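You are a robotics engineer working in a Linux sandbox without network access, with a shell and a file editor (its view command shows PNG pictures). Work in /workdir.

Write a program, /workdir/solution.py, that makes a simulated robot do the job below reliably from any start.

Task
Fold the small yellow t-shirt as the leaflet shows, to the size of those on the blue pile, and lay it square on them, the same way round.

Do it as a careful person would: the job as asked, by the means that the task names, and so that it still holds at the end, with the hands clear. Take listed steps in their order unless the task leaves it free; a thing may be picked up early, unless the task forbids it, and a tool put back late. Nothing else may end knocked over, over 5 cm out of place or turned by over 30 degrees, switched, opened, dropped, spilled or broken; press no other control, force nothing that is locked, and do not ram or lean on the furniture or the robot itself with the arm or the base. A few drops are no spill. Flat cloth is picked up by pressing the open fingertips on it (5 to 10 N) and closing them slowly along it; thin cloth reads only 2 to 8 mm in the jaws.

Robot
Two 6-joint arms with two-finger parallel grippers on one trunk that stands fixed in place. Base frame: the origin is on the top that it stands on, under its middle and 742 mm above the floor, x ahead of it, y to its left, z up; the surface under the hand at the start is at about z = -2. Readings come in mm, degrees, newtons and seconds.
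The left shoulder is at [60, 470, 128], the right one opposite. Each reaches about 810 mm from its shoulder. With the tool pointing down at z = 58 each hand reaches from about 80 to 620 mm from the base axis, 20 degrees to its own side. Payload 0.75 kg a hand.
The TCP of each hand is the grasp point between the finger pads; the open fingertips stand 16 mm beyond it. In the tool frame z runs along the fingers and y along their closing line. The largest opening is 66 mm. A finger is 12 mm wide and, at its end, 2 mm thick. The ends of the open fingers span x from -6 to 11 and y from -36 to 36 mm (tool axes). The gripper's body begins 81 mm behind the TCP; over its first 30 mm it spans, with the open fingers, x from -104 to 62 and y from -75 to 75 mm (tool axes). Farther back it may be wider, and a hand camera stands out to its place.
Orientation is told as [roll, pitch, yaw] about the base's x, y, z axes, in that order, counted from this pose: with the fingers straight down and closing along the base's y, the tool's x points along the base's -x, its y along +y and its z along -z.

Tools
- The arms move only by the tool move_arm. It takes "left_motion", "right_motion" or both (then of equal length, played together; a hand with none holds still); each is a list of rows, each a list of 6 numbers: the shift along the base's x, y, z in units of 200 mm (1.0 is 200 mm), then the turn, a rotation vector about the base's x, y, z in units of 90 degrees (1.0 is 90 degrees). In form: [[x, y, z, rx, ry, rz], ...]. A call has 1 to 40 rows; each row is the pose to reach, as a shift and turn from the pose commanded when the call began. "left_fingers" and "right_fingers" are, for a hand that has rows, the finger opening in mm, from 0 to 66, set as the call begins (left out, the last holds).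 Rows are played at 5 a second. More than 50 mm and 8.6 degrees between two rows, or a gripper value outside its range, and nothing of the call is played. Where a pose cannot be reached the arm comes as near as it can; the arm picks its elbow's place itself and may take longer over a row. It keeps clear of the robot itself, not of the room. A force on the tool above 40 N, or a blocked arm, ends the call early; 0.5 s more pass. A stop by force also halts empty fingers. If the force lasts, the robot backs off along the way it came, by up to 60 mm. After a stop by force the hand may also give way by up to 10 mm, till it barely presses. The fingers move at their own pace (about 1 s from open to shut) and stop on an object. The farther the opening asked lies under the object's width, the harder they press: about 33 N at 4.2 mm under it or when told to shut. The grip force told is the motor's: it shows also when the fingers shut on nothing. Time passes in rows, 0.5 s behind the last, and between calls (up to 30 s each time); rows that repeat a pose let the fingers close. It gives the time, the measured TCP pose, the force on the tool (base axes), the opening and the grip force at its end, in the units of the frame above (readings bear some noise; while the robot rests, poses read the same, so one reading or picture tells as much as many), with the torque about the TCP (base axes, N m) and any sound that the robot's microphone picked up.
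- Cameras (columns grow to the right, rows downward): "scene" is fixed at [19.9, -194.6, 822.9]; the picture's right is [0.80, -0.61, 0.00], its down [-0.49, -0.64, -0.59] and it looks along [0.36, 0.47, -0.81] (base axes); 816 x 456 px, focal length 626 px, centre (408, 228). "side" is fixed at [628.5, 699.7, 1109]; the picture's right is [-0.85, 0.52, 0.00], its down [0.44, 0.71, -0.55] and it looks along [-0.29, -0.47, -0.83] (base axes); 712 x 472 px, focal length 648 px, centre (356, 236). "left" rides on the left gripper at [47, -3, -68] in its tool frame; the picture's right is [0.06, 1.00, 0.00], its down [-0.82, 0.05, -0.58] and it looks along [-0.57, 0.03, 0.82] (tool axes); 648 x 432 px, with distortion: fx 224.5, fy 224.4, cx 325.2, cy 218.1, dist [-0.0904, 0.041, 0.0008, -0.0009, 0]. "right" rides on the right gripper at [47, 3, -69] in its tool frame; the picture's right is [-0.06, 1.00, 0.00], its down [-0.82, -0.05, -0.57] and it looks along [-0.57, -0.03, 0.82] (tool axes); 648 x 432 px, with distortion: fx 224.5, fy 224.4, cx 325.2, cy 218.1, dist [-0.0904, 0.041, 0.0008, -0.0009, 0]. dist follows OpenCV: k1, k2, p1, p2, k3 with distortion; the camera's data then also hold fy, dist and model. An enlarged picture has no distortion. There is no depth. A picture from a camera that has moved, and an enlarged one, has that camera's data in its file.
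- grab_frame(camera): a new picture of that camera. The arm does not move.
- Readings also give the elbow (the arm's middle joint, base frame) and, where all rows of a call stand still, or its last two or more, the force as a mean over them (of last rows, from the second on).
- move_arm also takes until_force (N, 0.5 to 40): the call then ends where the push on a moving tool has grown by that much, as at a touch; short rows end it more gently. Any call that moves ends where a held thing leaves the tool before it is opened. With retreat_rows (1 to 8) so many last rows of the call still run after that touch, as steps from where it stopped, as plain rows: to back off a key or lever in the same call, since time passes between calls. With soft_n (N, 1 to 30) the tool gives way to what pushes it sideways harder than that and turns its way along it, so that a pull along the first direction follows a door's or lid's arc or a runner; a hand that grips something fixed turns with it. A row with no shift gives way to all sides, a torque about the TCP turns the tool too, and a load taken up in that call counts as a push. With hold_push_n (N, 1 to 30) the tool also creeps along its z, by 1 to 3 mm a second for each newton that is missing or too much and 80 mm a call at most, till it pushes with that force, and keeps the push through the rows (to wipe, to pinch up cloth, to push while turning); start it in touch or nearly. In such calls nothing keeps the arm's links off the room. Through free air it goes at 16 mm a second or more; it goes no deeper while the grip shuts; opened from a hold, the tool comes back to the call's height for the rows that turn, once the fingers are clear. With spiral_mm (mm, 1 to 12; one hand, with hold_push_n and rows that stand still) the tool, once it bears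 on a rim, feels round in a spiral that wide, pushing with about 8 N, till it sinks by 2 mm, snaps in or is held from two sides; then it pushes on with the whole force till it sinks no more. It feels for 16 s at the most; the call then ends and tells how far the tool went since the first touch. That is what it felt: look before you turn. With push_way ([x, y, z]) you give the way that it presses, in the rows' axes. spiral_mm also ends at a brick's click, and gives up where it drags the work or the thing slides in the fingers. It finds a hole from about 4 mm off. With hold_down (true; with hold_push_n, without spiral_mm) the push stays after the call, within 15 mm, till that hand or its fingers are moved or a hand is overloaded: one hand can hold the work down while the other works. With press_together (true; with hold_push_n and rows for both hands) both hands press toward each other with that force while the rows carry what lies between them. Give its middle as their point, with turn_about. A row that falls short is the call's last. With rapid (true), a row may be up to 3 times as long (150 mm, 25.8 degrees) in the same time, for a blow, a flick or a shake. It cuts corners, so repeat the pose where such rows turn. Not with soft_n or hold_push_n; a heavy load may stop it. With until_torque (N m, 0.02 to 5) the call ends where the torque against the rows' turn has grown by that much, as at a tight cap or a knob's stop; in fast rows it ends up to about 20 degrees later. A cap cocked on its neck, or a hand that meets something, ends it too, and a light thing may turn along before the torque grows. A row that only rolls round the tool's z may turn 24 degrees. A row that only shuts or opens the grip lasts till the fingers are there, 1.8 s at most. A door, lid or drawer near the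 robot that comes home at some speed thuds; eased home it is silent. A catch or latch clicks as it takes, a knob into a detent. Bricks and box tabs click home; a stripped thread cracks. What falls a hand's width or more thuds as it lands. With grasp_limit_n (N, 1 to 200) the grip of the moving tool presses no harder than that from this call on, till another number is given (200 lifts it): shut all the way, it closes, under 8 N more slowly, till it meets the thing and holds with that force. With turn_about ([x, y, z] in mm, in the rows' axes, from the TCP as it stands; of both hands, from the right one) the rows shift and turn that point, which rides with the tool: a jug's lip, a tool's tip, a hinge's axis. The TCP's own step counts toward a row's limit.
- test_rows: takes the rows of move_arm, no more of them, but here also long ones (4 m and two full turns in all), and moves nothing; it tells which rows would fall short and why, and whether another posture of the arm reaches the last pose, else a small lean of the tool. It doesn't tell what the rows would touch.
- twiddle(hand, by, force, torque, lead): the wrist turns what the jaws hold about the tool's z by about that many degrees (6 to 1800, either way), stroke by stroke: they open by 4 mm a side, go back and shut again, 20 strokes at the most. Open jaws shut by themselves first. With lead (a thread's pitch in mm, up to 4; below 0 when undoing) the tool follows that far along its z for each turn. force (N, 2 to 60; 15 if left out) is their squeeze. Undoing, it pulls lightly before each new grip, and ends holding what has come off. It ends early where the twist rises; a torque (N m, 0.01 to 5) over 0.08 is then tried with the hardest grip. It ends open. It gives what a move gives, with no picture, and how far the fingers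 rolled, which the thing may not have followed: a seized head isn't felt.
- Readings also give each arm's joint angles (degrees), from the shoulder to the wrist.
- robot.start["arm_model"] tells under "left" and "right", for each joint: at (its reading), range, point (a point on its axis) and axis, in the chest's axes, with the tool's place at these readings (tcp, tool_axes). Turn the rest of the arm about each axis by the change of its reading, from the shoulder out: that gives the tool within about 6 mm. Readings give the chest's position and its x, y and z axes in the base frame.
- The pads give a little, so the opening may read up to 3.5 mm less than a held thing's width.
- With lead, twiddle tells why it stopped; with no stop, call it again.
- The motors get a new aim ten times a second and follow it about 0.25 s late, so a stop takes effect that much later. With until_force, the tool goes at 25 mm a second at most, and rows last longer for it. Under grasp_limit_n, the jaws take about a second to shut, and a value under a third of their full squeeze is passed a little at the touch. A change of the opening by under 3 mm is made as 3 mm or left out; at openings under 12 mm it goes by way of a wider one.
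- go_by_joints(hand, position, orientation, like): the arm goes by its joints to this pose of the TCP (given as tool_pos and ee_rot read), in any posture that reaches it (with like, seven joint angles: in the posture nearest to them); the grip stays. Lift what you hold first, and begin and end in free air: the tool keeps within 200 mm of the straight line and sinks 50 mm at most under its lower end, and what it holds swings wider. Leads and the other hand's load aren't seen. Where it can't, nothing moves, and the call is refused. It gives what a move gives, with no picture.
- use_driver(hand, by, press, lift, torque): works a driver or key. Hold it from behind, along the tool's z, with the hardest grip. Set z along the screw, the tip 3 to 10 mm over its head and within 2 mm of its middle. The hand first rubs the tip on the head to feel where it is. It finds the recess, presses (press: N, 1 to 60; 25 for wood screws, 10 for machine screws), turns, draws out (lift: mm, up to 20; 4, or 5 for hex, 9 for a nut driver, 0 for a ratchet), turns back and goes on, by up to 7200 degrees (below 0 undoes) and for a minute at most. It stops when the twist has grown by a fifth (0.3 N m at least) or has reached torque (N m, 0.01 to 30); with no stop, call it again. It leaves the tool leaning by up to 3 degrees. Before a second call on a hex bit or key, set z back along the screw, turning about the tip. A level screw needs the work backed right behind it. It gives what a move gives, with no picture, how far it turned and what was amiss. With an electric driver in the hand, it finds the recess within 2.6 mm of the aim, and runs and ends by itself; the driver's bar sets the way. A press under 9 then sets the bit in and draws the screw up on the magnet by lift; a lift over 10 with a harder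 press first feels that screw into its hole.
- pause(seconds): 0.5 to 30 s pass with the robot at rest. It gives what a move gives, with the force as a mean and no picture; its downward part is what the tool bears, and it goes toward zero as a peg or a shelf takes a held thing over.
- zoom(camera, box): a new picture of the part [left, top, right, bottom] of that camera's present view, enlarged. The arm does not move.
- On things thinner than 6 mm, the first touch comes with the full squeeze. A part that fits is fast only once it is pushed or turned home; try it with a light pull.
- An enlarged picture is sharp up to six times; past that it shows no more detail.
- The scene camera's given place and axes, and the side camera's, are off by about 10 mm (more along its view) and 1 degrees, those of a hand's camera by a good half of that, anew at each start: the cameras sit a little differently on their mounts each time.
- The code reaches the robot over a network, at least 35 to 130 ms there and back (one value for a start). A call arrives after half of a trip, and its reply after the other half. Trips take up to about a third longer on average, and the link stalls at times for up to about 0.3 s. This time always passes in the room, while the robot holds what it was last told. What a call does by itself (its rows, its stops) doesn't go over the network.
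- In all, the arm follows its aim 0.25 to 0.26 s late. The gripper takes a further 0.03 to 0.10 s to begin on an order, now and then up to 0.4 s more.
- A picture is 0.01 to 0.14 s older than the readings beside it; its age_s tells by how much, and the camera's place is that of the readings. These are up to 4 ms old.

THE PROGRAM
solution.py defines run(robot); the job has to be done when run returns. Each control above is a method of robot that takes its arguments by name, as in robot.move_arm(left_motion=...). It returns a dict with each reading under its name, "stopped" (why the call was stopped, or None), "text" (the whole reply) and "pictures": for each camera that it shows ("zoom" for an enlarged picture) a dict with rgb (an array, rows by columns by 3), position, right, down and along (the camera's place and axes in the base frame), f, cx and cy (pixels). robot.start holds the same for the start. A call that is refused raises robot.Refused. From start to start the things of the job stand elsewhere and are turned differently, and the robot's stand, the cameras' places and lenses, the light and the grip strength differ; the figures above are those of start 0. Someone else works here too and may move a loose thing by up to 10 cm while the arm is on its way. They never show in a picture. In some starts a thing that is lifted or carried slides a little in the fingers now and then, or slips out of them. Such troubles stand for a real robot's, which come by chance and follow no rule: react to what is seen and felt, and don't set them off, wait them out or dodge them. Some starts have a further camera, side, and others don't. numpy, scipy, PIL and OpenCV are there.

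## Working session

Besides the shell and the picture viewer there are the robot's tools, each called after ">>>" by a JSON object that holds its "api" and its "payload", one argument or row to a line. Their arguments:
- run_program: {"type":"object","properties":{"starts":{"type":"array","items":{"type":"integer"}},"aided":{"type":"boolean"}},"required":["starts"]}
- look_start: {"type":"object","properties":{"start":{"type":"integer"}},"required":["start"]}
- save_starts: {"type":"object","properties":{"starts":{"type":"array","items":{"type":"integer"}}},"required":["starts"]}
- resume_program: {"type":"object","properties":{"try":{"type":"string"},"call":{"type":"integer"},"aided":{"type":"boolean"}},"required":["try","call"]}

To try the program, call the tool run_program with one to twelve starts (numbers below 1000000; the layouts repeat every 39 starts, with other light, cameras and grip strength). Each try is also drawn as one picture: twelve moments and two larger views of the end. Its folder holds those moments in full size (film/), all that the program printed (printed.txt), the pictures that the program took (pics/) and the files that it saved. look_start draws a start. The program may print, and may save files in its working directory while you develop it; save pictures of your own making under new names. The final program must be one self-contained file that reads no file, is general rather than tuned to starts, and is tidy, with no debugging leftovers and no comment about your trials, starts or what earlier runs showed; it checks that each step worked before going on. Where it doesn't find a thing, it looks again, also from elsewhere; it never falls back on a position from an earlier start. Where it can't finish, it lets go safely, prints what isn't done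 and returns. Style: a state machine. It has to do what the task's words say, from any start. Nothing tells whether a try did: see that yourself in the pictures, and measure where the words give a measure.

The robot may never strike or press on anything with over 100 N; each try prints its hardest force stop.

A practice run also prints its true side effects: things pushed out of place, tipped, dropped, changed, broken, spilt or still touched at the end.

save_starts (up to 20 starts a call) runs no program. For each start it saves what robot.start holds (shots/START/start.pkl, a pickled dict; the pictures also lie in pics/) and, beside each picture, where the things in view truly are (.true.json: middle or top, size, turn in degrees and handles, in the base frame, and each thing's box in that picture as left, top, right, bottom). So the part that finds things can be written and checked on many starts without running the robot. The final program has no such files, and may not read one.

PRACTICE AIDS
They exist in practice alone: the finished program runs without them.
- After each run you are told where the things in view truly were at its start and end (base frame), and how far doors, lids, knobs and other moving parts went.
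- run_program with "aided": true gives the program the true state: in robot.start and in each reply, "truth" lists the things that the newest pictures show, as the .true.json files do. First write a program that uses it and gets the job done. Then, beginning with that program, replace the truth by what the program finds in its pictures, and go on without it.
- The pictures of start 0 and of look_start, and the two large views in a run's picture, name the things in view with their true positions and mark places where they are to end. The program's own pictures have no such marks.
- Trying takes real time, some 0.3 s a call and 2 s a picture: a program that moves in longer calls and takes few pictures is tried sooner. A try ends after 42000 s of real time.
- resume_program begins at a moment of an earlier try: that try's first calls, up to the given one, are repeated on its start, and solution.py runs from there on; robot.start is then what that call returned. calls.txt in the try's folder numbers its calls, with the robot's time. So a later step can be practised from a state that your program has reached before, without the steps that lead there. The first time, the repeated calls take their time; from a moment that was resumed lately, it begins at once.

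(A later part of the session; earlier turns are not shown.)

```bash
cd /workdir && cat src/70_hands.py src/75_places.py
```

```text
# ---------------------------------------------------------------- what the hands can do

# The way of a hand that lets a fold go: share of the opening along the jaws, way onward, and rise.
UNCURLING = [(0.25, 0, 2), (0.5, 0, 4), (0.5, 3, 6), (0.5, 20, 22), (0.5, 25, 55)]


def parked(hand):
    return inverse(hand, np.array([280, SIDE[hand] * 420, 260.0]), tool_axes(-SIDE[hand] * 0.3))


def looking(hand, target, distance, yaw):
    """Joints with which the hand's camera has the target in the middle of its clear view."""
    for lean in sorted(np.arange(-30, 60, 3) * DEG, key=abs):
        axes = tool_axes(yaw, lean, azimuth(hand, target))
        q = inverse(hand, target - axes @ ([47, 0, -84] + distance * np.array([-0.14, 0, 0.99])), axes)
        if joint_room(q) > 0.08:
            return q
    raise NoWay("the camera cannot be brought there")


def give(hand, point):
    """How far the soft arm has to aim beyond a surface to press on it with about 8 N."""
    return norm(point[:2] - SHOULDER[hand][:2]) / 48


def between(first, last, count):
    return np.linspace(first, last, count + 1)[1:]


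class Hands:
    """Travels, looks, pinches cloth, carries it and lets it go."""

    def __init__(self, robot):
        self.arms, self.planner = Arms(robot), Planner()
        self.holding, self.level, self.fingers, self.white = set(), {}, {}, {}

    def joints(self):
        return {hand: self.arms.joints(hand) for hand in HANDS}

    def tips(self, hand):
        return self.arms.pose(hand)[0]

    def ridge(self, hand):
        """The bearing of the ridge of cloth between the jaws."""
        return bearing(self.arms.aim(hand)[1][:, 1]) - np.pi / 2

    def go(self, paths, fingers=None, **options):
        """Plays joint paths; returns whether they ended at the force asked for."""
        fault = self.arms.play(paths, fingers, **options)
        if fault and ("until_force" not in options or "left the tool" in fault or "reach" in fault):
            raise Trouble(fault)
        for hand in self.holding:
            if self.arms.opening(hand) < 0.5:
                raise Trouble("the %s hand holds nothing" % hand)
        return bool(fault)

    def nudge(self, shifts, fingers=None, **options):
        return self.go({hand: [shifted(hand, self.arms.joints(hand), shift)]
                        for hand, shift in shifts.items()}, fingers, **options)

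    def travel(self, ways, fingers=None):
        """Takes empty hands through free air to the first joints of their ways, and on along these."""
        start = self.joints()
        paths = self.planner.free_way(start, {**start, **{hand: way[0] for hand, way in ways.items()}})
        self.go({hand: [*paths[hand][1:], *way[1:]] for hand, way in ways.items()}, fingers, step=90)
        for hand in ways:
            self.arms.hangs_free(hand)

    def plan_on(self, ways):
        now = self.joints()
        return self.planner.plan(ways, now, {hand: now[hand] for hand in HANDS if hand not in ways})[0]

    def plan_anew(self, ways, opening):
        return self.planner.plan(ways, {}, {hand: parked(hand) for hand in HANDS if hand not in ways}, opening)

    def view(self, hand):
        view = self.arms.view(hand)
        view.clear, view.white = ~grown(self.fingers[hand], 4), self.white[hand]
        return view

    def hover(self, postures, opening):
        """Brings hands above these postures, parks an idle one, and gives what each lags by."""
        ways = {hand: [parked(hand)] * 2 for hand in HANDS if hand not in self.holding}
        ways.update({hand: [shifted(hand, q, height * UP) for height in (80, 35)] for hand, q in postures.items()})
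        self.travel(ways, dict.fromkeys(postures, opening))
        return {hand: (forward(hand, q)[0] - self.tips(hand)) * [1, 1, 0] for hand, q in postures.items()}

    def press(self, postures, opening):
        """Sets the open fingertips down at these postures till they press with 5 N or a little more."""
        lag = self.hover(postures, opening)
        depth = {hand: give(hand, self.tips(hand)) for hand in postures}
        self.go({hand: [shifted(hand, q, lag[hand] + z * UP) for z in (18, 9, 4, 5 - depth[hand])]
                 for hand, q in postures.items()})
        for _ in range(16):
            light = [hand for hand in postures if self.arms.force(hand)[2] < 5]
            if not light:
                return
            self.nudge({hand: -0.4 * depth[hand] * UP for hand in light})
        raise Trouble("the fingers feel nothing under them")

    def pinch(self, paths, opening, inward):
        """Pinches up cloth at the beginning of the paths, or farther inward; gives the rest of the paths."""
        empty = list(paths)
        for deeper in (0, 11, 24):
            self.press({hand: shifted(hand, paths[hand][0], at_height(deeper * inward[hand], 0.0))
                        for hand in empty}, opening)
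            if self.arms.play({hand: [self.arms.joints(hand)] for hand in empty}, 0, hold_push_n=5):
                self.nudge(dict.fromkeys(empty, 0), 0)
            else:
                for hand in empty:
                    self.arms.pressed(hand, give(hand, self.tips(hand)))
            self.holding |= {hand for hand in empty if self.arms.opening(hand) >= 0.7}
            empty = [hand for hand in empty if hand not in self.holding]
            if not empty:
                return {hand: path[1:] for hand, path in paths.items()}
            self.nudge(dict.fromkeys(empty, 45 * UP))
        self.nudge(dict.fromkeys(paths, 15 * UP))
        self.let_go(paths)
        raise Trouble("the pinch caught nothing")

    def drag(self, paths, opening):
        """Presses the fingertips on the cloth and keeps them pressed along the paths."""
        self.press({hand: path[0] for hand, path in paths.items()}, opening)
        beyond = {hand: self.arms.aim(hand)[0] - forward(hand, path[0])[0] for hand, path in paths.items()}
        self.go({hand: [shifted(hand, q, beyond[hand]) for q in path[1:]] for hand, path in paths.items()},
                step=14, hold_push_n=2)
        for hand in paths:
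            self.arms.pressed(hand, 0.6 * give(hand, self.tips(hand)))
        self.nudge(dict.fromkeys(paths, 70 * UP))

    def settle(self, goals, rounds=2):
        """Makes up for what the soft arms have fallen short of these places by."""
        for _ in range(rounds):
            misses = {hand: (goal - self.tips(hand)) * [1, 1, 0.6] for hand, goal in goals.items()}
            misses = {hand: miss for hand, miss in misses.items() if norm(miss) > 8 / rounds}
            if misses:
                self.nudge(misses)

    def let_go(self, hands, opening=30.0):
        self.holding -= set(hands)
        self.nudge(dict.fromkeys(hands, 0), opening)
        self.go({hand: [shifted(hand, self.arms.joints(hand), rise * UP - 6 * self.arms.aim(hand)[1][:, 2])
                        for rise in (15, 60)] for hand in hands})

    def jaws_toward(self, hand, way):
        jaws = self.arms.aim(hand)[1][:, 1]
        return np.sign(jaws[:2] @ way) * jaws

    def keep_one_finger(self, hands, opening, way):
        """Changes the opening and moves that way by half as much, so that one finger stays where it presses."""
        change = max(abs(opening - self.arms.opening(hand)) for hand in hands)
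        self.go({hand: [shifted(hand, self.arms.joints(hand), share * change / 2 * self.jaws_toward(hand, way))
                        for share in between(0.25, 1, round(change / 20))] for hand in hands}, opening)

    def let_uncurl(self, hands, opening, away):
        """Opens with one finger going up and the other away, so that the doubled edge can spring straight."""
        self.holding -= set(hands)
        self.nudge(dict.fromkeys(hands, 0), 16)
        paths = {}
        for hand in hands:
            now, jaws = self.arms.joints(hand), self.jaws_toward(hand, away)
            wanted = min(10, self.planner.clearance(hand, body(hand, now, opening)) - 1)
            for room in (1, 0.5, 0.25, 0):
                paths[hand] = [shifted(hand, now, at_height(room * (part * jaws[:2] + on * away), part * abs(jaws[2]) + rise))
                               for part, on, rise in np.multiply(UNCURLING, [opening, 1, 1])]
                if self.planner.clearance(hand, body(hand, np.array(paths[hand]), opening)).min() > wanted:
                    break
        if self.arms.play(paths, opening):
            self.nudge(dict.fromkeys(hands, 50 * UP))

    def middle(self):
        return (self.tips("left") + self.tips("right"))[:2] / 2

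    def gap(self):
        return norm((self.tips("left") - self.tips("right"))[:2])

    def draw_apart(self, postures):
        """Goes toward these postures till the cloth between the hands is taut."""
        for _ in range(3):
            if not self.go({hand: [q] for hand, q in postures.items()}, step=12, until_force=5.5):
                return
            apart = unit(self.tips("left") - self.tips("right"))
            self.nudge({hand: SIDE[hand] * 6 * apart for hand in HANDS})
            if (self.arms.force("right") - self.arms.force("left")) @ apart > 9:
                return



# ---------------------------------------------------------------- where there is room for the shirt

# A place for the shirt: the frame at the middle of the edge that the hands hold, pointing into the
# cloth, the sign of v on the left hand's side, and how awkward the place is.
Place = namedtuple("Place", "frame left cost")

# What a step needs of the table, in the shirt's frame: points that have to lie free, points that had
# better lie free, pairs of points that the two hands pinch at once, how far from a shoulder the two may
# be, the hands' room around them, how far ahead of the robot's mast they have to be, and pairs of
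# points where the hands let go.
Need = namedtuple("Need", "body loose pairs far room ahead ends", defaults=((610, 610), 36, 20, ()))
ROOM = Grid((-200, -700), (700, 700), 4.0)


def covering(half, side=None):
    """Points on and within this half of a rim, on one side or on both."""
    rim = along_polyline([(half[0][0], 0), *half, (half[-1][0], 0)], 25)
    points = np.concatenate([rim, *(rim[::2] * [1, share] for share in (0.15, 0.45, 0.72))])
    return points * [1, side] if side else both_sides(points)


def need_of_side(side, other_folded):
    body = np.r_[covering(HALF_BODY, side), covering(HALF_STRIP if other_folded else HALF_BODY, -side)]
    sleeve = along_polyline(SLEEVE, 25) * [1, side]
    if other_folded:
        return Need(body, sleeve, [np.array([(28, 147), (335, 225)]) * [1, side]], (580, 665))
    return Need(body, both_sides(sleeve), [np.array([(28, 147), (335, 200)]) * [1, side]])


NEED_OF_HEM = Need(covering(HALF_STRIP), HALF_STRIP, [both_sides((9, 64))],
                   room=42, ahead=30, ends=[both_sides((380, 68))])
NEED_OF_PACKET = Need(covering(np.maximum(HALF_STRIP, [205, 0])), HALF_STRIP[1:], [both_sides((400, 64))],
                      room=70, ahead=105)


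def free_room(boxes, table):
    """For each cell of the room's map, how far it is from where the boxes stand on the table."""
    points = at_height(ROOM.xy, table + 6)
    distance = np.minimum.reduce([box_distance(box, points) for box in boxes])
    return np.maximum(distance, 0) - ROOM.cell * ndimage.distance_transform_edt(distance <= 0)


def short_of(margin, field, points):
    """By how much the room falls short of the margin at the worst point of each set."""
    cells = np.clip((points - ROOM.low) / ROOM.cell + 0.5, 0, np.subtract(ROOM.shape, 1)).astype(int)
    return np.maximum(0, margin - field[cells[..., 0], cells[..., 1]].min(-1))


def stretch(pairs, near, far):
    """How far pairs of points, for the left and the right hand, lie outside this range from the shoulders."""
    reach = norm(pairs - [SHOULDER[hand][:2] for hand in HANDS])
    return (np.maximum(0, near - reach) + np.maximum(0, reach - far) / 2).sum(-1)


class Places:
    """Weighs the ways in which the shirt could lie on the table."""

    def __init__(self, planner, far_edge):
        plates = [box for box in ROBOT_PARTS if box.half[2] < 20]
        self.robot = np.minimum(free_room([box for box in ROBOT_PARTS if box.half[2] >= 20], planner.table),
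                                ROOM.xy[..., 0] + 80)
        self.leaflet, self.pile = (free_room([planner.things[name]], planner.table) for name in ("leaflet", "pile"))
        self.hard = np.minimum(self.robot, self.leaflet)
        self.tall = np.minimum(self.hard, self.pile)
        self.low = np.minimum(free_room(plates, planner.table), -far_edge.local(ROOM.xy)[..., 0])

    def awkward(self, need, origins, angle):
        """How badly the need is met with the shirt's frame at each of these origins."""
        body, loose, *pairs = (origins[:, None] + Frame((0, 0), angle).place(points)
                               for points in (need.body, need.loose, *need.pairs))
        cost = ((short_of(15, self.robot, body) / 14) ** 2 + (short_of(18, self.leaflet, body) / 14) ** 2
                + (short_of(20, self.pile, body) / 11) ** 2 + (short_of(10, self.tall, loose) / 25) ** 2
                + (short_of(0, self.low, body) / 50) ** 2)
        for pair in pairs:
            cost += ((short_of(30, self.tall, pair) / 12) ** 2 + (short_of(need.room, self.hard, pair) / 12) ** 2
                     + (short_of(35, self.low, pair) / 20) ** 2 + (short_of(need.ahead, ROOM.xy[..., 0], pair) / 20) ** 2
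                     + (np.minimum(*(stretch(pair[:, ::k], 240, need.far[::k]) for k in (1, -1))) / 28) ** 2)
        for pair in (origins[:, None] + Frame((0, 0), angle).place(points) for points in need.ends):
            cost += (np.minimum(stretch(pair, 230, 620), stretch(pair[:, ::-1], 230, 620)) / 28) ** 2
        return cost

    def best(self, need, held, track, track_room, angles):
        """Places from good to bad to lay the shirt at, holding it high at one point and low along a track."""
        places, origins = [], Grid((0, -280), (530, 290), 12.0).xy.reshape(-1, 2)
        for angle in angles * DEG:
            turned, cost = Frame((0, 0), angle), self.awkward(need, origins, angle)
            for left in [left for left in (1, -1) if left * turned.across[1] > -0.01]:
                high, *lows = (origins[:, None] + turned.place(both_sides(point)[::left]) for point in (held, *track))
                total = (cost + 0.5 * turned.across[0] ** 2 + (origins[:, 1] / 700) ** 2
                         + (stretch(high, 220, 620) / 35) ** 2 + np.max([
                             (stretch(low, 185, 680) / 12) ** 2 + (short_of(35, self.low, low) / 20) ** 2
                             + (short_of(30, self.tall, low) / 30) ** 2 + (short_of(track_room, self.hard, low) / 8) ** 2
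                             for low in lows], 0))
                places.append(Place(Frame(origins[total.argmin()], angle), left, total.min()))
        return sorted(places, key=lambda place: place.cost)

    def for_rope(self):
        body = covering([(-100, 235), (0, 270), (100, 235)])
        return self.best(Need(body, body[:1], [both_sides((u, 235)) for u in (-40, 40)]),
                         (0, 0), [(0, 235)], 36, np.arange(0, 360, 7.5))

    def for_spread(self, collar_far):
        """The free edge comes to lie on the side where the hem is wanted, with some room for the yoke."""
        loose = both_sides([(0, 255), (65, 210), (-45, 150), (-65, 100), (-85, 50), (-85, 0)])
        return self.best(Need(covering([(-15, 180), (320, 170)]), loose, [both_sides((270, 148))]),
                         (300, 235), [(5, 235), (45, 235), (85, 235)], 70, np.arange(-45, 46, 5) + 180 * collar_far)

    def for_flat(self, collar_far, pile_left):
        need = need_of_side(1 if collar_far == pile_left else -1, False)
        return self.best(need._replace(pairs=[*need.pairs, both_sides((8, 145))]), (SHIRT_LENGTH, 145), [(8, 145)], 0,
                         np.arange(-30, 31, 5) + 180 * (not collar_far))

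    def better(self, frame, need, worth):
        """The frame to draw the shirt to for the next step, or None if that gains less than it is worth."""
        shifts = Grid((-160, -240), (161, 241), 8.0).xy.reshape(-1, 2)
        middle, cloth = need.body.mean(0), np.r_[need.body, need.loose]
        rubbing = short_of(8, self.tall, frame.place(cloth))
        best = (self.awkward(need, frame.origin[None], frame.angle)[0] - worth, None)
        for twist in np.arange(-30, 31, 5) * DEG:
            turned = Frame(frame.place(middle), frame.angle + twist)
            half_way = shifts[:, None] / 2 + Frame(turned.origin, frame.angle + twist / 2).place(cloth - middle)
            origins = turned.place(-middle) + shifts
            cost = (self.awkward(need, origins, turned.angle) + norm(shifts) / 200 + abs(twist)
                    + (np.maximum(0, abs(twist) - norm(shifts) / 300) / 0.08) ** 2
                    + (max(0, abs(turned.along[1]) - 0.45) / 0.15) ** 2
                    + (np.maximum(0, short_of(8, self.tall, half_way) - rubbing) / 8) ** 2)
            best = min(best, (cost.min(), Frame(origins[cost.argmin()], turned.angle)), key=lambda found: found[0])
        return best[1]
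```

```bash
cd /workdir && sed -n 1,420p src/80_job.py
```

```text
# ---------------------------------------------------------------- the job

# The left hand's poses for the first look (the right's are mirrored): place, yaw, lean and its bearing.
FIRST_LOOKS = [((230, 250, 380), 0, 0, 0), ((290, 230, 330), 70, 10, 0), ((185, 235, 330), -60, 3, 0),
               ((220, 170, 280), -110, 10, 0), ((200, 200, 300), 0, 18, 90), ((170, 190, 280), 110, 10, 0),
               ((200, 190, 200), 30, 20, 0), ((230, 190, 300), 0, -12, 0)]
MOST_ROUNDS, MOST_FAILURES, MOST_LAYINGS = 45, 7, 4

Sight = namedtuple("Sight", "cloth image views")
Grasp = namedtuple("Grasp", "point ridge")

# Laying the shirt down with two hands: the fingers' opening for the pinch, the widest gap between the
# hands, how far the shirt hangs down, how much of it is trailed out flat, and the fingers' lean at the end.
Lay = namedtuple("Lay", "opening gap hang trail lean")
SPREAD, FLAT = Lay(36, 470, 310, 310, 0.0), Lay(32, 298, 410, 415, 0.4)

# A fold: the fingers' opening, the arc's rise as a share of its radius, and the height and the opening
# at which the fingers let go.
Fold = namedtuple("Fold", "opening rise height release")
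SIDE_FOLD, HEM_FOLD = Fold(32, 0.5, 18, 50), Fold(32, 0.6, 30, 50)

# One hand's part in a fold: from where to where, how much it matters that the jaws close along the
# fold's way, and how much sooner the hand has to stop if they close across it.
Move = namedtuple("Move", "start end strict shortening", defaults=(3.0, 0.0))


def first_possible(attempt, options):
    """What the attempt gives for the first of the options that the arms can do."""
    for option in options:
        try:
            return attempt(option)
        except NoWay:
            continue
    raise NoWay("the arms can do it in none of the ways")


def abreast(middle, across, gap, z, ridges, strict, lean=(0.0, 0.0)):
    """Stops for two hands that hold an edge between them; across is the bearing from right to left."""
    return {hand: Stop(at_height(middle + SIDE[hand] * gap / 2 * heading(across), z), ridges[hand] + across, strict,
                       False, lean) for hand in HANDS}


def by_hand(stops):
    return {hand: [pair[hand] for pair in stops] for hand in stops[0]}


def leftward(v):
    """The bearing of the line from the right hand to the left, counted so that it passes through +y."""
    return np.pi / 2 + wrap(bearing(v) - np.pi / 2)


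class Job:
    """The state machine. Each state is a method that does one step, checks it and names the next state."""

    def __init__(self, robot):
        self.robot, self.hands = robot, Hands(robot)
        self.planner, self.arms = self.hands.planner, self.hands.arms
        self.leaflet = self.leaflet_home = self.pile = self.sight = self.hem = self.packet = None
        self.pile_top, self.far_edge, self.rounds = 0.0, Frame((600, 0), 0.0), 0
        self.room, self.places, self.steps, self.failures = None, {}, [], 0
        self.last_held, self.last_lay, self.tail, self.folded = [], None, None, []
        self.undone = "the shirt is not spread out"

    def run(self):
        state = self.look_around
        while state:
            if state != self.assess:
                self.steps.append(state)
            try:
                following = state()
                state, self.failures = following, self.failures * (state == self.assess)
            except (Trouble, self.robot.Refused) as trouble:
                self.failures += 1
                state = self.recover(state, trouble)
        print("Not done: " + self.undone if self.undone else "The shirt lies folded on the pile.")
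        if self.leaflet_home:
            print("Not done: the leaflet is not back in its place")

    # ------------------------------------------------------------ getting to know the table

    def look_from(self, looks, take):
        views = []
        for point, yaw, lean, toward in looks:
            ways = {}
            for hand in HANDS:
                place = np.multiply(point, [1, SIDE[hand], 1])
                outward = azimuth(hand, place)
                axes = tool_axes(outward + SIDE[hand] * yaw * DEG, lean * DEG, outward + SIDE[hand] * toward * DEG)
                ways[hand] = [inverse(hand, place, axes)]
            self.hands.go(ways, OPEN, step=80)
            views += [take(hand) for hand in HANDS]
        return views

    def look_around(self):
        """Calibrates the hands' cameras, and finds the leaflet, the pile and the table."""
        hands = self.hands
        views = self.look_from(FIRST_LOOKS, self.arms.view)
        for hand in HANDS:
            own = [view for view in views if view.hand == hand]
            hands.fingers[hand], hands.white[hand] = finger_mask(own), table_white(own)
            for view in own:
                view.clear, view.white = ~grown(hands.fingers[hand], 3), hands.white[hand]
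        errors, points = calibrate(views, hands.fingers)
        if len(points) < 50:
            raise Trouble("the pictures do not agree")
        self.arms.errors = errors
        for view in views:
            view.correct(errors[view.hand])
        self.pile = find_pile(views, 30.0)
        self.pile_top = self.pile and height_of(self.pile, points)
        if self.pile_top is None:
            raise Trouble("the pile is not found")
        self.set_leaflet(find_leaflet(views, points, 0.0))
        self.look_at_pile()
        self.feel_table(is_yellow(mosaic(views, ROOM, 10.0)))
        self.set_leaflet(find_leaflet(views, points, self.planner.table))
        if self.leaflet is None:
            self.far_edge = find_far_edge(views, self.planner.table)
        return self.make_room

    def set_leaflet(self, frame):
        """Without a leaflet ahead, the hands keep out of the unseen room behind the robot."""
        self.leaflet = frame
        self.planner.things["leaflet"] = (leaflet_box(frame, self.planner.table) if frame else
                                          Box(np.array([-300, 0, 120]), np.eye(3), (200, 400, 150)))

    def set_pile(self, pile):
        self.pile, self.planner.things["pile"] = pile, pile_box(pile, self.pile_top + 5)

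    def look_at_pile(self):
        for most_dent in (15, 15, 40):
            known = self.places and self.pile
            pile = (find_pile([self.view_of_pile()], self.pile_top, known)
                    or find_pile(self.look_from(FIRST_LOOKS[:4], self.hands.view), self.pile_top, known))
            if pile:
                moved = norm(middle_of(pile) - middle_of(self.pile))
                self.set_pile(pile)
                if moved < 25 and pile.dent < most_dent:
                    return
        raise Trouble("the pile is not found")

    def watch_pile(self, views):
        """Chooses the places anew if these views show all of the pile, and somewhere else."""
        with contextlib.suppress(Trouble):
            pile = find_pile(views, self.pile_top, self.pile)
            whole = pile and max(abs(pile.length - self.pile.length), abs(pile.width - self.pile.width), pile.dent) < 18
            if whole and norm(middle_of(pile) - middle_of(self.pile)) > 20:
                self.set_pile(self.pile._replace(frame=pile.frame))
                self.choose_places()

    def view_of_pile(self):
        middle = at_height(middle_of(self.pile), self.pile_top)
        nearer = "left" if middle[1] > 0 else "right"

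        def view(option):
            hand, distance, quarters = option
            posture = looking(hand, middle, distance, self.pile.frame.angle + quarters * np.pi / 2)
            if self.planner.clearance(hand, body(hand, posture, OPEN)) < 15:
                raise NoWay("no room for the camera")
            self.hands.travel({hand: [posture], OTHER[hand]: [parked(OTHER[hand])]}, OPEN)
            return self.hands.view(hand)

        return first_possible(view, itertools.product((nearer, OTHER[nearer]), (400, 360, 320), (1, -1, 0, 2)))

    def feel_table(self, shirt):
        """Each hand touches the bare table at a free spot."""
        room = Places(self.planner, Frame((370, 0), 0.0))
        free = np.minimum.reduce([room.tall, room.low + 30, ROOM.cell * ndimage.distance_transform_edt(~shirt) + 30])
        ways = {}
        for hand in HANDS:
            score = np.minimum(free, 90) - 0.1 * norm(ROOM.xy - [260, SIDE[hand] * 190])
            spot = ROOM.xy.reshape(-1, 2)[np.argmax(score - 100 * (SIDE[hand] * ROOM.xy[..., 1] < 110))]
            ways[hand] = [Stop(at_height(spot, self.pile_top - 30), azimuth(hand, spot), 1.0, True)]
        self.hands.press({hand: path[0] for hand, path in self.hands.plan_anew(ways, 30)[0].items()}, 30)
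        self.hands.level = {hand: self.hands.tips(hand)[2] for hand in HANDS}
        self.planner.table = np.mean(list(self.hands.level.values()))
        self.hands.nudge(dict.fromkeys(HANDS, 80 * UP))

    def choose_places(self):
        self.room = Places(self.planner, self.far_edge)
        collar_far = self.pile.frame.along[0] < 0
        self.places = {"rope": self.room.for_rope(), "spread": self.room.for_spread(collar_far),
                       "flat": self.room.for_flat(collar_far, self.pile.frame.origin[1] > 0)}

    def make_room(self):
        """Sets the leaflet back for the time being if the shirt could not lie flat before it."""
        if self.leaflet_home:
            self.look_at_leaflet()
        self.choose_places()
        if self.leaflet:
            now, back, cost = self.leaflet, Frame((515, self.leaflet.origin[1]), 0.0), self.places["flat"][0].cost
            self.set_leaflet(back)
            self.choose_places()
            self.set_leaflet(now)
            if cost - self.places["flat"][0].cost > 0.8:
                self.leaflet_home = self.leaflet_home or now
                self.slide_leaflet(back)
            self.choose_places()
        return self.assess

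    def look_at_leaflet(self):
        views = []
        for looks in ([FIRST_LOOKS[4], FIRST_LOOKS[6], FIRST_LOOKS[7]], FIRST_LOOKS[:3]):
            views += self.look_from(looks, self.hands.view)
            frame = find_leaflet(views, points_in_space(views), self.planner.table)
            if frame:
                return self.set_leaflet(frame)
        raise Trouble("the leaflet is not found")

    def slide_leaflet(self, goal):
        """Takes the leaflet by its two side edges and slides it there, or as far as it goes lightly."""
        frames = [Frame(x[:2], x[2]) for x in np.linspace([*self.leaflet.origin, self.leaflet.angle],
                                                          [*goal.origin, goal.angle], 5)]

        def way(hand, dip, skew, roll):
            finger = turn([0, 0, SIDE[hand] * skew]) @ [0, -SIDE[hand] * np.cos(dip), -np.sin(dip)]
            side = roll * unit(np.cross([1, 0, 0], finger))
            tool = np.column_stack([side, np.cross(finger, side), finger])
            path = []
            for frame, back in [(frames[0], 95), *((frame, 0) for frame in frames), (frames[-1], 70)]:
                card = spin(2, frame.angle) @ spin(1, CARD_LEAN)
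                point = card @ ([0, SIDE[hand] * (CARD_HALF_WIDTH - 32), 105] - back * finger)
                path.append(inverse(hand, at_height(frame.origin, self.planner.table) + point, card @ tool))
            path = np.array(path)
            gap = self.planner.clearance(hand, body(hand, path[:1], 50)).min()
            return (min(joint_room(path).min(), 0.2) - 0.3 * skew - 0.02 * max(0, 10 - gap)
                    - 0.1 * abs(np.diff(path, axis=0)).max()), path

        paths = {hand: max((way(hand, dip * DEG, skew * DEG, roll) for dip in (22, 32) for skew in (0, 8, 16, 24)
                            for roll in (1, -1)), key=lambda found: found[0])[1] for hand in HANDS}
        paths = {hand: np.clip(path, JOINT_LOW, JOINT_HIGH) for hand, path in paths.items()}
        self.hands.travel({hand: [shifted(hand, path[0], [-90, 0, 70]), path[0]] for hand, path in paths.items()}, 56)
        try:
            self.hands.go({hand: path[1:2] for hand, path in paths.items()}, step=20)
            self.hands.nudge(dict.fromkeys(HANDS, 0), 0, grasp_limit_n=14)
            held = self.leaflet.local(self.hands.middle())
            self.hands.go({hand: path[2:-1] for hand, path in paths.items()}, step=20, until_force=13)
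            angle = bearing(self.hands.tips("left") - self.hands.tips("right")) - np.pi / 2
            self.set_leaflet(Frame(Frame(self.hands.middle(), angle).place(-held), angle))
        finally:
            self.hands.nudge(dict.fromkeys(HANDS, 0), 50, grasp_limit_n=200)
            self.hands.go({hand: [shifted(hand, self.arms.joints(hand), extra - 75 * self.arms.aim(hand)[1][:, 2])
                                  for extra in ([0, 0, 0], [-100, 0, 80])] for hand in HANDS})
        self.hands.travel({hand: [parked(hand)] for hand in HANDS}, OPEN)
        self.look_at_leaflet()

    # ------------------------------------------------------------ spreading the shirt out

    def look(self, height=4.0):
        """The shirt from above, looked for farther afield if it is not in the middle."""
        views, aside = [], -40 * np.sign(self.pile.frame.origin[1])
        for x, y in ((245, 155), (330, 400), (180, 170)):
            self.hands.travel({hand: [looking(hand, np.array([x, aside + SIDE[hand] * y, 0]), 450,
                                              -SIDE[hand] * np.pi / 2)] for hand in HANDS}, OPEN)
            views += [self.hands.view(hand) for hand in HANDS]
            mask, seen = self.shirt_in(views, self.planner.table + height)
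            if mask.sum() > 4000 and ((grown(mask, 3) & ~seen).sum() < 50 or len(views) == 6):
                self.sight = Sight(Outline(MAP, mask), mosaic(views, MAP, self.planner.table + height), views)
                self.watch_pile(views)
                return self.sight.cloth
        raise Trouble("the shirt is not found")

    def shirt_in(self, views, z):
        """The cells of the map that are yellow in all the views that show them well, and those shown."""
        mask, seen = True, False
        for view in views:
            image, clear = view.colours(MAP, z)
            clear &= unit(view.position - at_height(MAP.xy, z))[..., 2] > 0.62
            mask, seen = mask & (is_yellow(image) | ~clear), seen | clear
        if self.leaflet:
            u, v = np.moveaxis(self.leaflet.local(MAP.xy), -1, 0)
            mask &= (u < 70) | (abs(v) > 1.3 * CARD_HALF_WIDTH)
        return grown(ndimage.binary_fill_holes(grown(largest_part(grown(mask & seen, -1)), 7)), -6), seen

    def print_shows(self, below=np.inf):
        """Whether the print on the chest shows, no farther from the hem than this."""
        inner = grown(self.sight.cloth.mask, -4) & (self.hem.local(MAP.xy)[..., 0] < below)
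        foreign = ~is_yellow(self.sight.image) & (self.sight.image[..., 2] > 0.22)
        return grown(inner & foreign, -1).sum() > 25

    def assess(self):
        """Looks at how the shirt lies and chooses the step that opens it further."""
        self.rounds += 1
        if self.rounds > MOST_ROUNDS:
            return self.finish
        self.undone, self.folded = "the shirt is not spread out", []
        cloth = self.look()
        self.hem, likeness = find_hem(cloth)
        if self.failures > 1:
            return self.string_out
        if likeness < 0.77 or cloth.area < 85000:
            if likeness > 0.62 and self.stitches_show() and self.steps[-3:].count(self.lay_by_hem) < 2:
                return self.lay_by_hem
            return self.spread_by_ends if self.far_pairs() else self.string_out
        right_way_round = self.hem.along @ self.pile.frame.along < 0
        if self.print_shows(self.hem.local(cloth.rim)[:, 0].max() - 40) == right_way_round:
            return self.turn_over
        if right_way_round and self.lies_flat():
            return self.assess if self.make_way(need_of_side(self.pile_side(), False), 4.0) else self.fold_side
        return self.spread_by_sleeves if self.steps[-2:] == [self.lay_by_hem] * 2 else self.lay_by_hem

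    def stitches_show(self):
        """Whether a darker line runs inside the edge taken for the hem."""
        cloth = self.sight.cloth
        u, v = self.hem.local(cloth.points).T
        depth = np.where((u < 45) & (abs(v) < 120), cloth.field[cloth.mask], 0)
        green = self.sight.image[cloth.mask][:, 1]
        shade = np.log([np.median(np.r_[green[abs(depth - inset) < 1.5], 0] + 0.02) for inset in range(6, 28, 2)])
        return ((shade[:-6] + shade[6:]) / 2 - shade[3:-3]).max() > 0.04

    def lies_flat(self):
        """Whether the shoulders lie where they should, as far as they are on the table."""
        shoulders = self.hem.place(both_sides(along_polyline(HALF_BODY[1:], 15)))
        over_edge = np.maximum(0, self.far_edge.local(shoulders)[:, 0])
        return (self.sight.cloth.depth(shoulders) + over_edge).min() > -25

    def ground(self, hand, point, reach=8):
        """The height of what cloth lies on around this point: the table, the pile or an arm's foot plate."""
        boxes = [self.planner.things["pile"], *(box for box in ROBOT_PARTS if box.half[2] < 20)]
        return max([self.hands.level[hand], *(box.middle[2] + box.half[2] for box in boxes
                                              if box_distance(box, at_height(point, box.middle[2])) < reach)])

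    def on_cloth(self, hand, grasp, strict=1.0, lean=(0.0, 0.0)):
        return Stop(at_height(grasp.point, self.ground(hand, grasp.point)), grasp.ridge, strict, True, lean)

    def pinch(self, paths, opening):
        cloth = self.sight.cloth
        nearest = {hand: cloth.rim[norm(cloth.rim - forward(hand, path[0])[0][:2]).argmin()]
                   for hand, path in paths.items()}
        return self.hands.pinch(paths, opening, {hand: cloth.inward(point)[0] for hand, point in nearest.items()})

    def corner(self, tip):
        inward = self.sight.cloth.inward(tip)[0]
        inset = min((14, 26, 38), key=lambda inset: self.crowded(tip + inset * inward) + 3 * inset)
        return Grasp(tip + inset * inward, bearing(inward))

    def crowded(self, point):
        room = min(ROOM.sample(np.minimum(self.room.tall, self.room.low), point),
                   *(norm(point - SHOULDER[hand][:2]) - 150 for hand in HANDS))
        return min(200.0, 5 * max(0.0, 22 - room))

    def sleeve_tips(self):
        """The outermost corners of the sleeves, by the hand on whose side they lie."""
        cloth, hem = self.sight.cloth, self.hem
        sides = {hand: SIDE[hand] * np.sign(hem.across[1]) for hand in HANDS}
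        return {hand: self.corner(cloth.farthest(side * hem.across + 0.4 * hem.along, hem.place((300, side * 200)), 130))
                for hand, side in sides.items()}

    def far_pairs(self):
        """Pairs of sharp corners so far apart that they are ends of the shirt, other than those last held."""
        pairs, least = [], 375 if self.last_lay else 410
        corners = [(self.corner(tip), share) for tip, share in self.sight.cloth.tips()]
        for (a, share_a), (b, share_b) in itertools.permutations(corners, 2):
            span, leftness = norm(a.point - b.point), unit(a.point - b.point)[1]
            again = sum(min(norm(a.point - held), norm(b.point - held)) < 70 for held in self.last_held) == 2
            if span > least and not again and leftness > -0.2:
                cost = 400 * (share_a + share_b) + self.crowded(a.point) + self.crowded(b.point) - span - 20 * leftness
                pairs.append((cost, {"left": a, "right": b}))
        return [pair for _, pair in sorted(pairs, key=lambda found: found[0])]

    def rope_stops(self, hand, start, ridge, place):
        """Lifts the shirt clear from the start and draws it out along the table."""
        side = place.left * SIDE[hand]
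        reach = place.frame.place((0, -270 * side)) - SHOULDER[hand][:2]
        too_far = max(0.0, norm(reach) - 615)
        top = at_height(SHOULDER[hand][:2] + reach - too_far * unit(reach), 535)
        end = at_height(place.frame.place((0, (too_far + 265) * side)), 40)
        self.last_held, self.last_lay, self.tail = [], None, top[:2]
        return [Stop(point, ridge, 0.02) for point in [*between(start, top, 7), top, *between(top, end, 9)]]

    def hang_from(self, grasps, straight_up=70):
        """Hangs the shirt from the first of these corners in reach and lays it down lengthwise, away from the pile."""
        first = "left" if self.pile.frame.origin[1] < 0 else "right"

        def plan(option):
            grasp, hand, place = option
            down = self.on_cloth(hand, grasp, 0.5)
            rising = between(down.point, down.point + straight_up * UP, straight_up // 70)
            stops = [down, *(Stop(point, grasp.ridge, 0.5) for point in rising),
                     *self.rope_stops(hand, rising[-1], grasp.ridge, place)]
            return self.hands.plan_anew({hand: stops}, 36)[0]

        paths = first_possible(plan, itertools.product(grasps, (first, OTHER[first]), self.places["rope"][:3]))
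        self.hands.go(self.pinch(paths, 36), step=70)
        self.hands.let_go(paths)
        return self.assess

    def string_out(self):
        """Takes the corner that sticks out most, or that hung lowest, so that an end of the shirt comes out."""
        cloth = self.sight.cloth
        tips = sorted(cloth.tips(), key=lambda tip: self.crowded(self.corner(tip[0]).point) + (
            -norm(tip[0] - cloth.core()) if self.tail is None else 300 * tip[1] + norm(tip[0] - self.tail)))
        return self.hang_from([self.corner(tip) for tip, _ in tips[max(0, self.failures - 2):] + tips])

    def turn_over(self):
        """Takes the sleeve next to the pile over to the other side, which turns the shirt face down."""
        return self.hang_from([self.sleeve_tips()["left" if self.pile.frame.origin[1] > 0 else "right"]])

    def lay_stops(self, place, ridges, gap, lay):
        """Lowers the hanging shirt so that it trails behind the hands and ends flat at the place."""
        flat = max(24, lay.hang - lay.trail + 20)
        track = [*np.linspace((lay.trail + 50, lay.hang + 50), (38, flat), 10), (8, 9)]
        pairs = [abreast(place.frame.place((u, 0)), leftward(place.left * place.frame.across), gap,
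                         self.planner.table + z, ridges, 0.1 if z > 150 else 1.0, lay.lean * place.frame.along * (z < 150))
                 for u, z in track]
        for hand, stop in itertools.chain(*(pair.items() for pair in pairs)):
            stop.point[2] = max(stop.point[2], self.ground(hand, stop.point, 25) + 9)
        return pairs

    def plan_lift(self, grasps, place, gap, lay, lean=(0.0, 0.0)):
        """Plans the whole of picking up two corners, drawing them apart and laying the shirt at the place."""
        line = grasps["left"].point - grasps["right"].point
        start = np.r_[grasps["right"].point + line / 2, leftward(line), min(gap, norm(line)), 70]
        end = np.r_[place.frame.place((lay.trail + 20, 0)), leftward(place.left * place.frame.across), gap, lay.hang + 50]
        ridges = {hand: grasps[hand].ridge - start[2] for hand in HANDS}
        shares = np.linspace(0, 1, 7)[:, None] ** [1.6, 1.6, 1.3, 1, 0.8]
        stops = [{hand: self.on_cloth(hand, grasps[hand], 1.0, lean) for hand in HANDS}]
        stops += [abreast(x[:2], *x[2:], ridges, 0.1) for x in start + shares * (end - start)]
        stops += self.lay_stops(place, ridges, lay.gap, lay)
```

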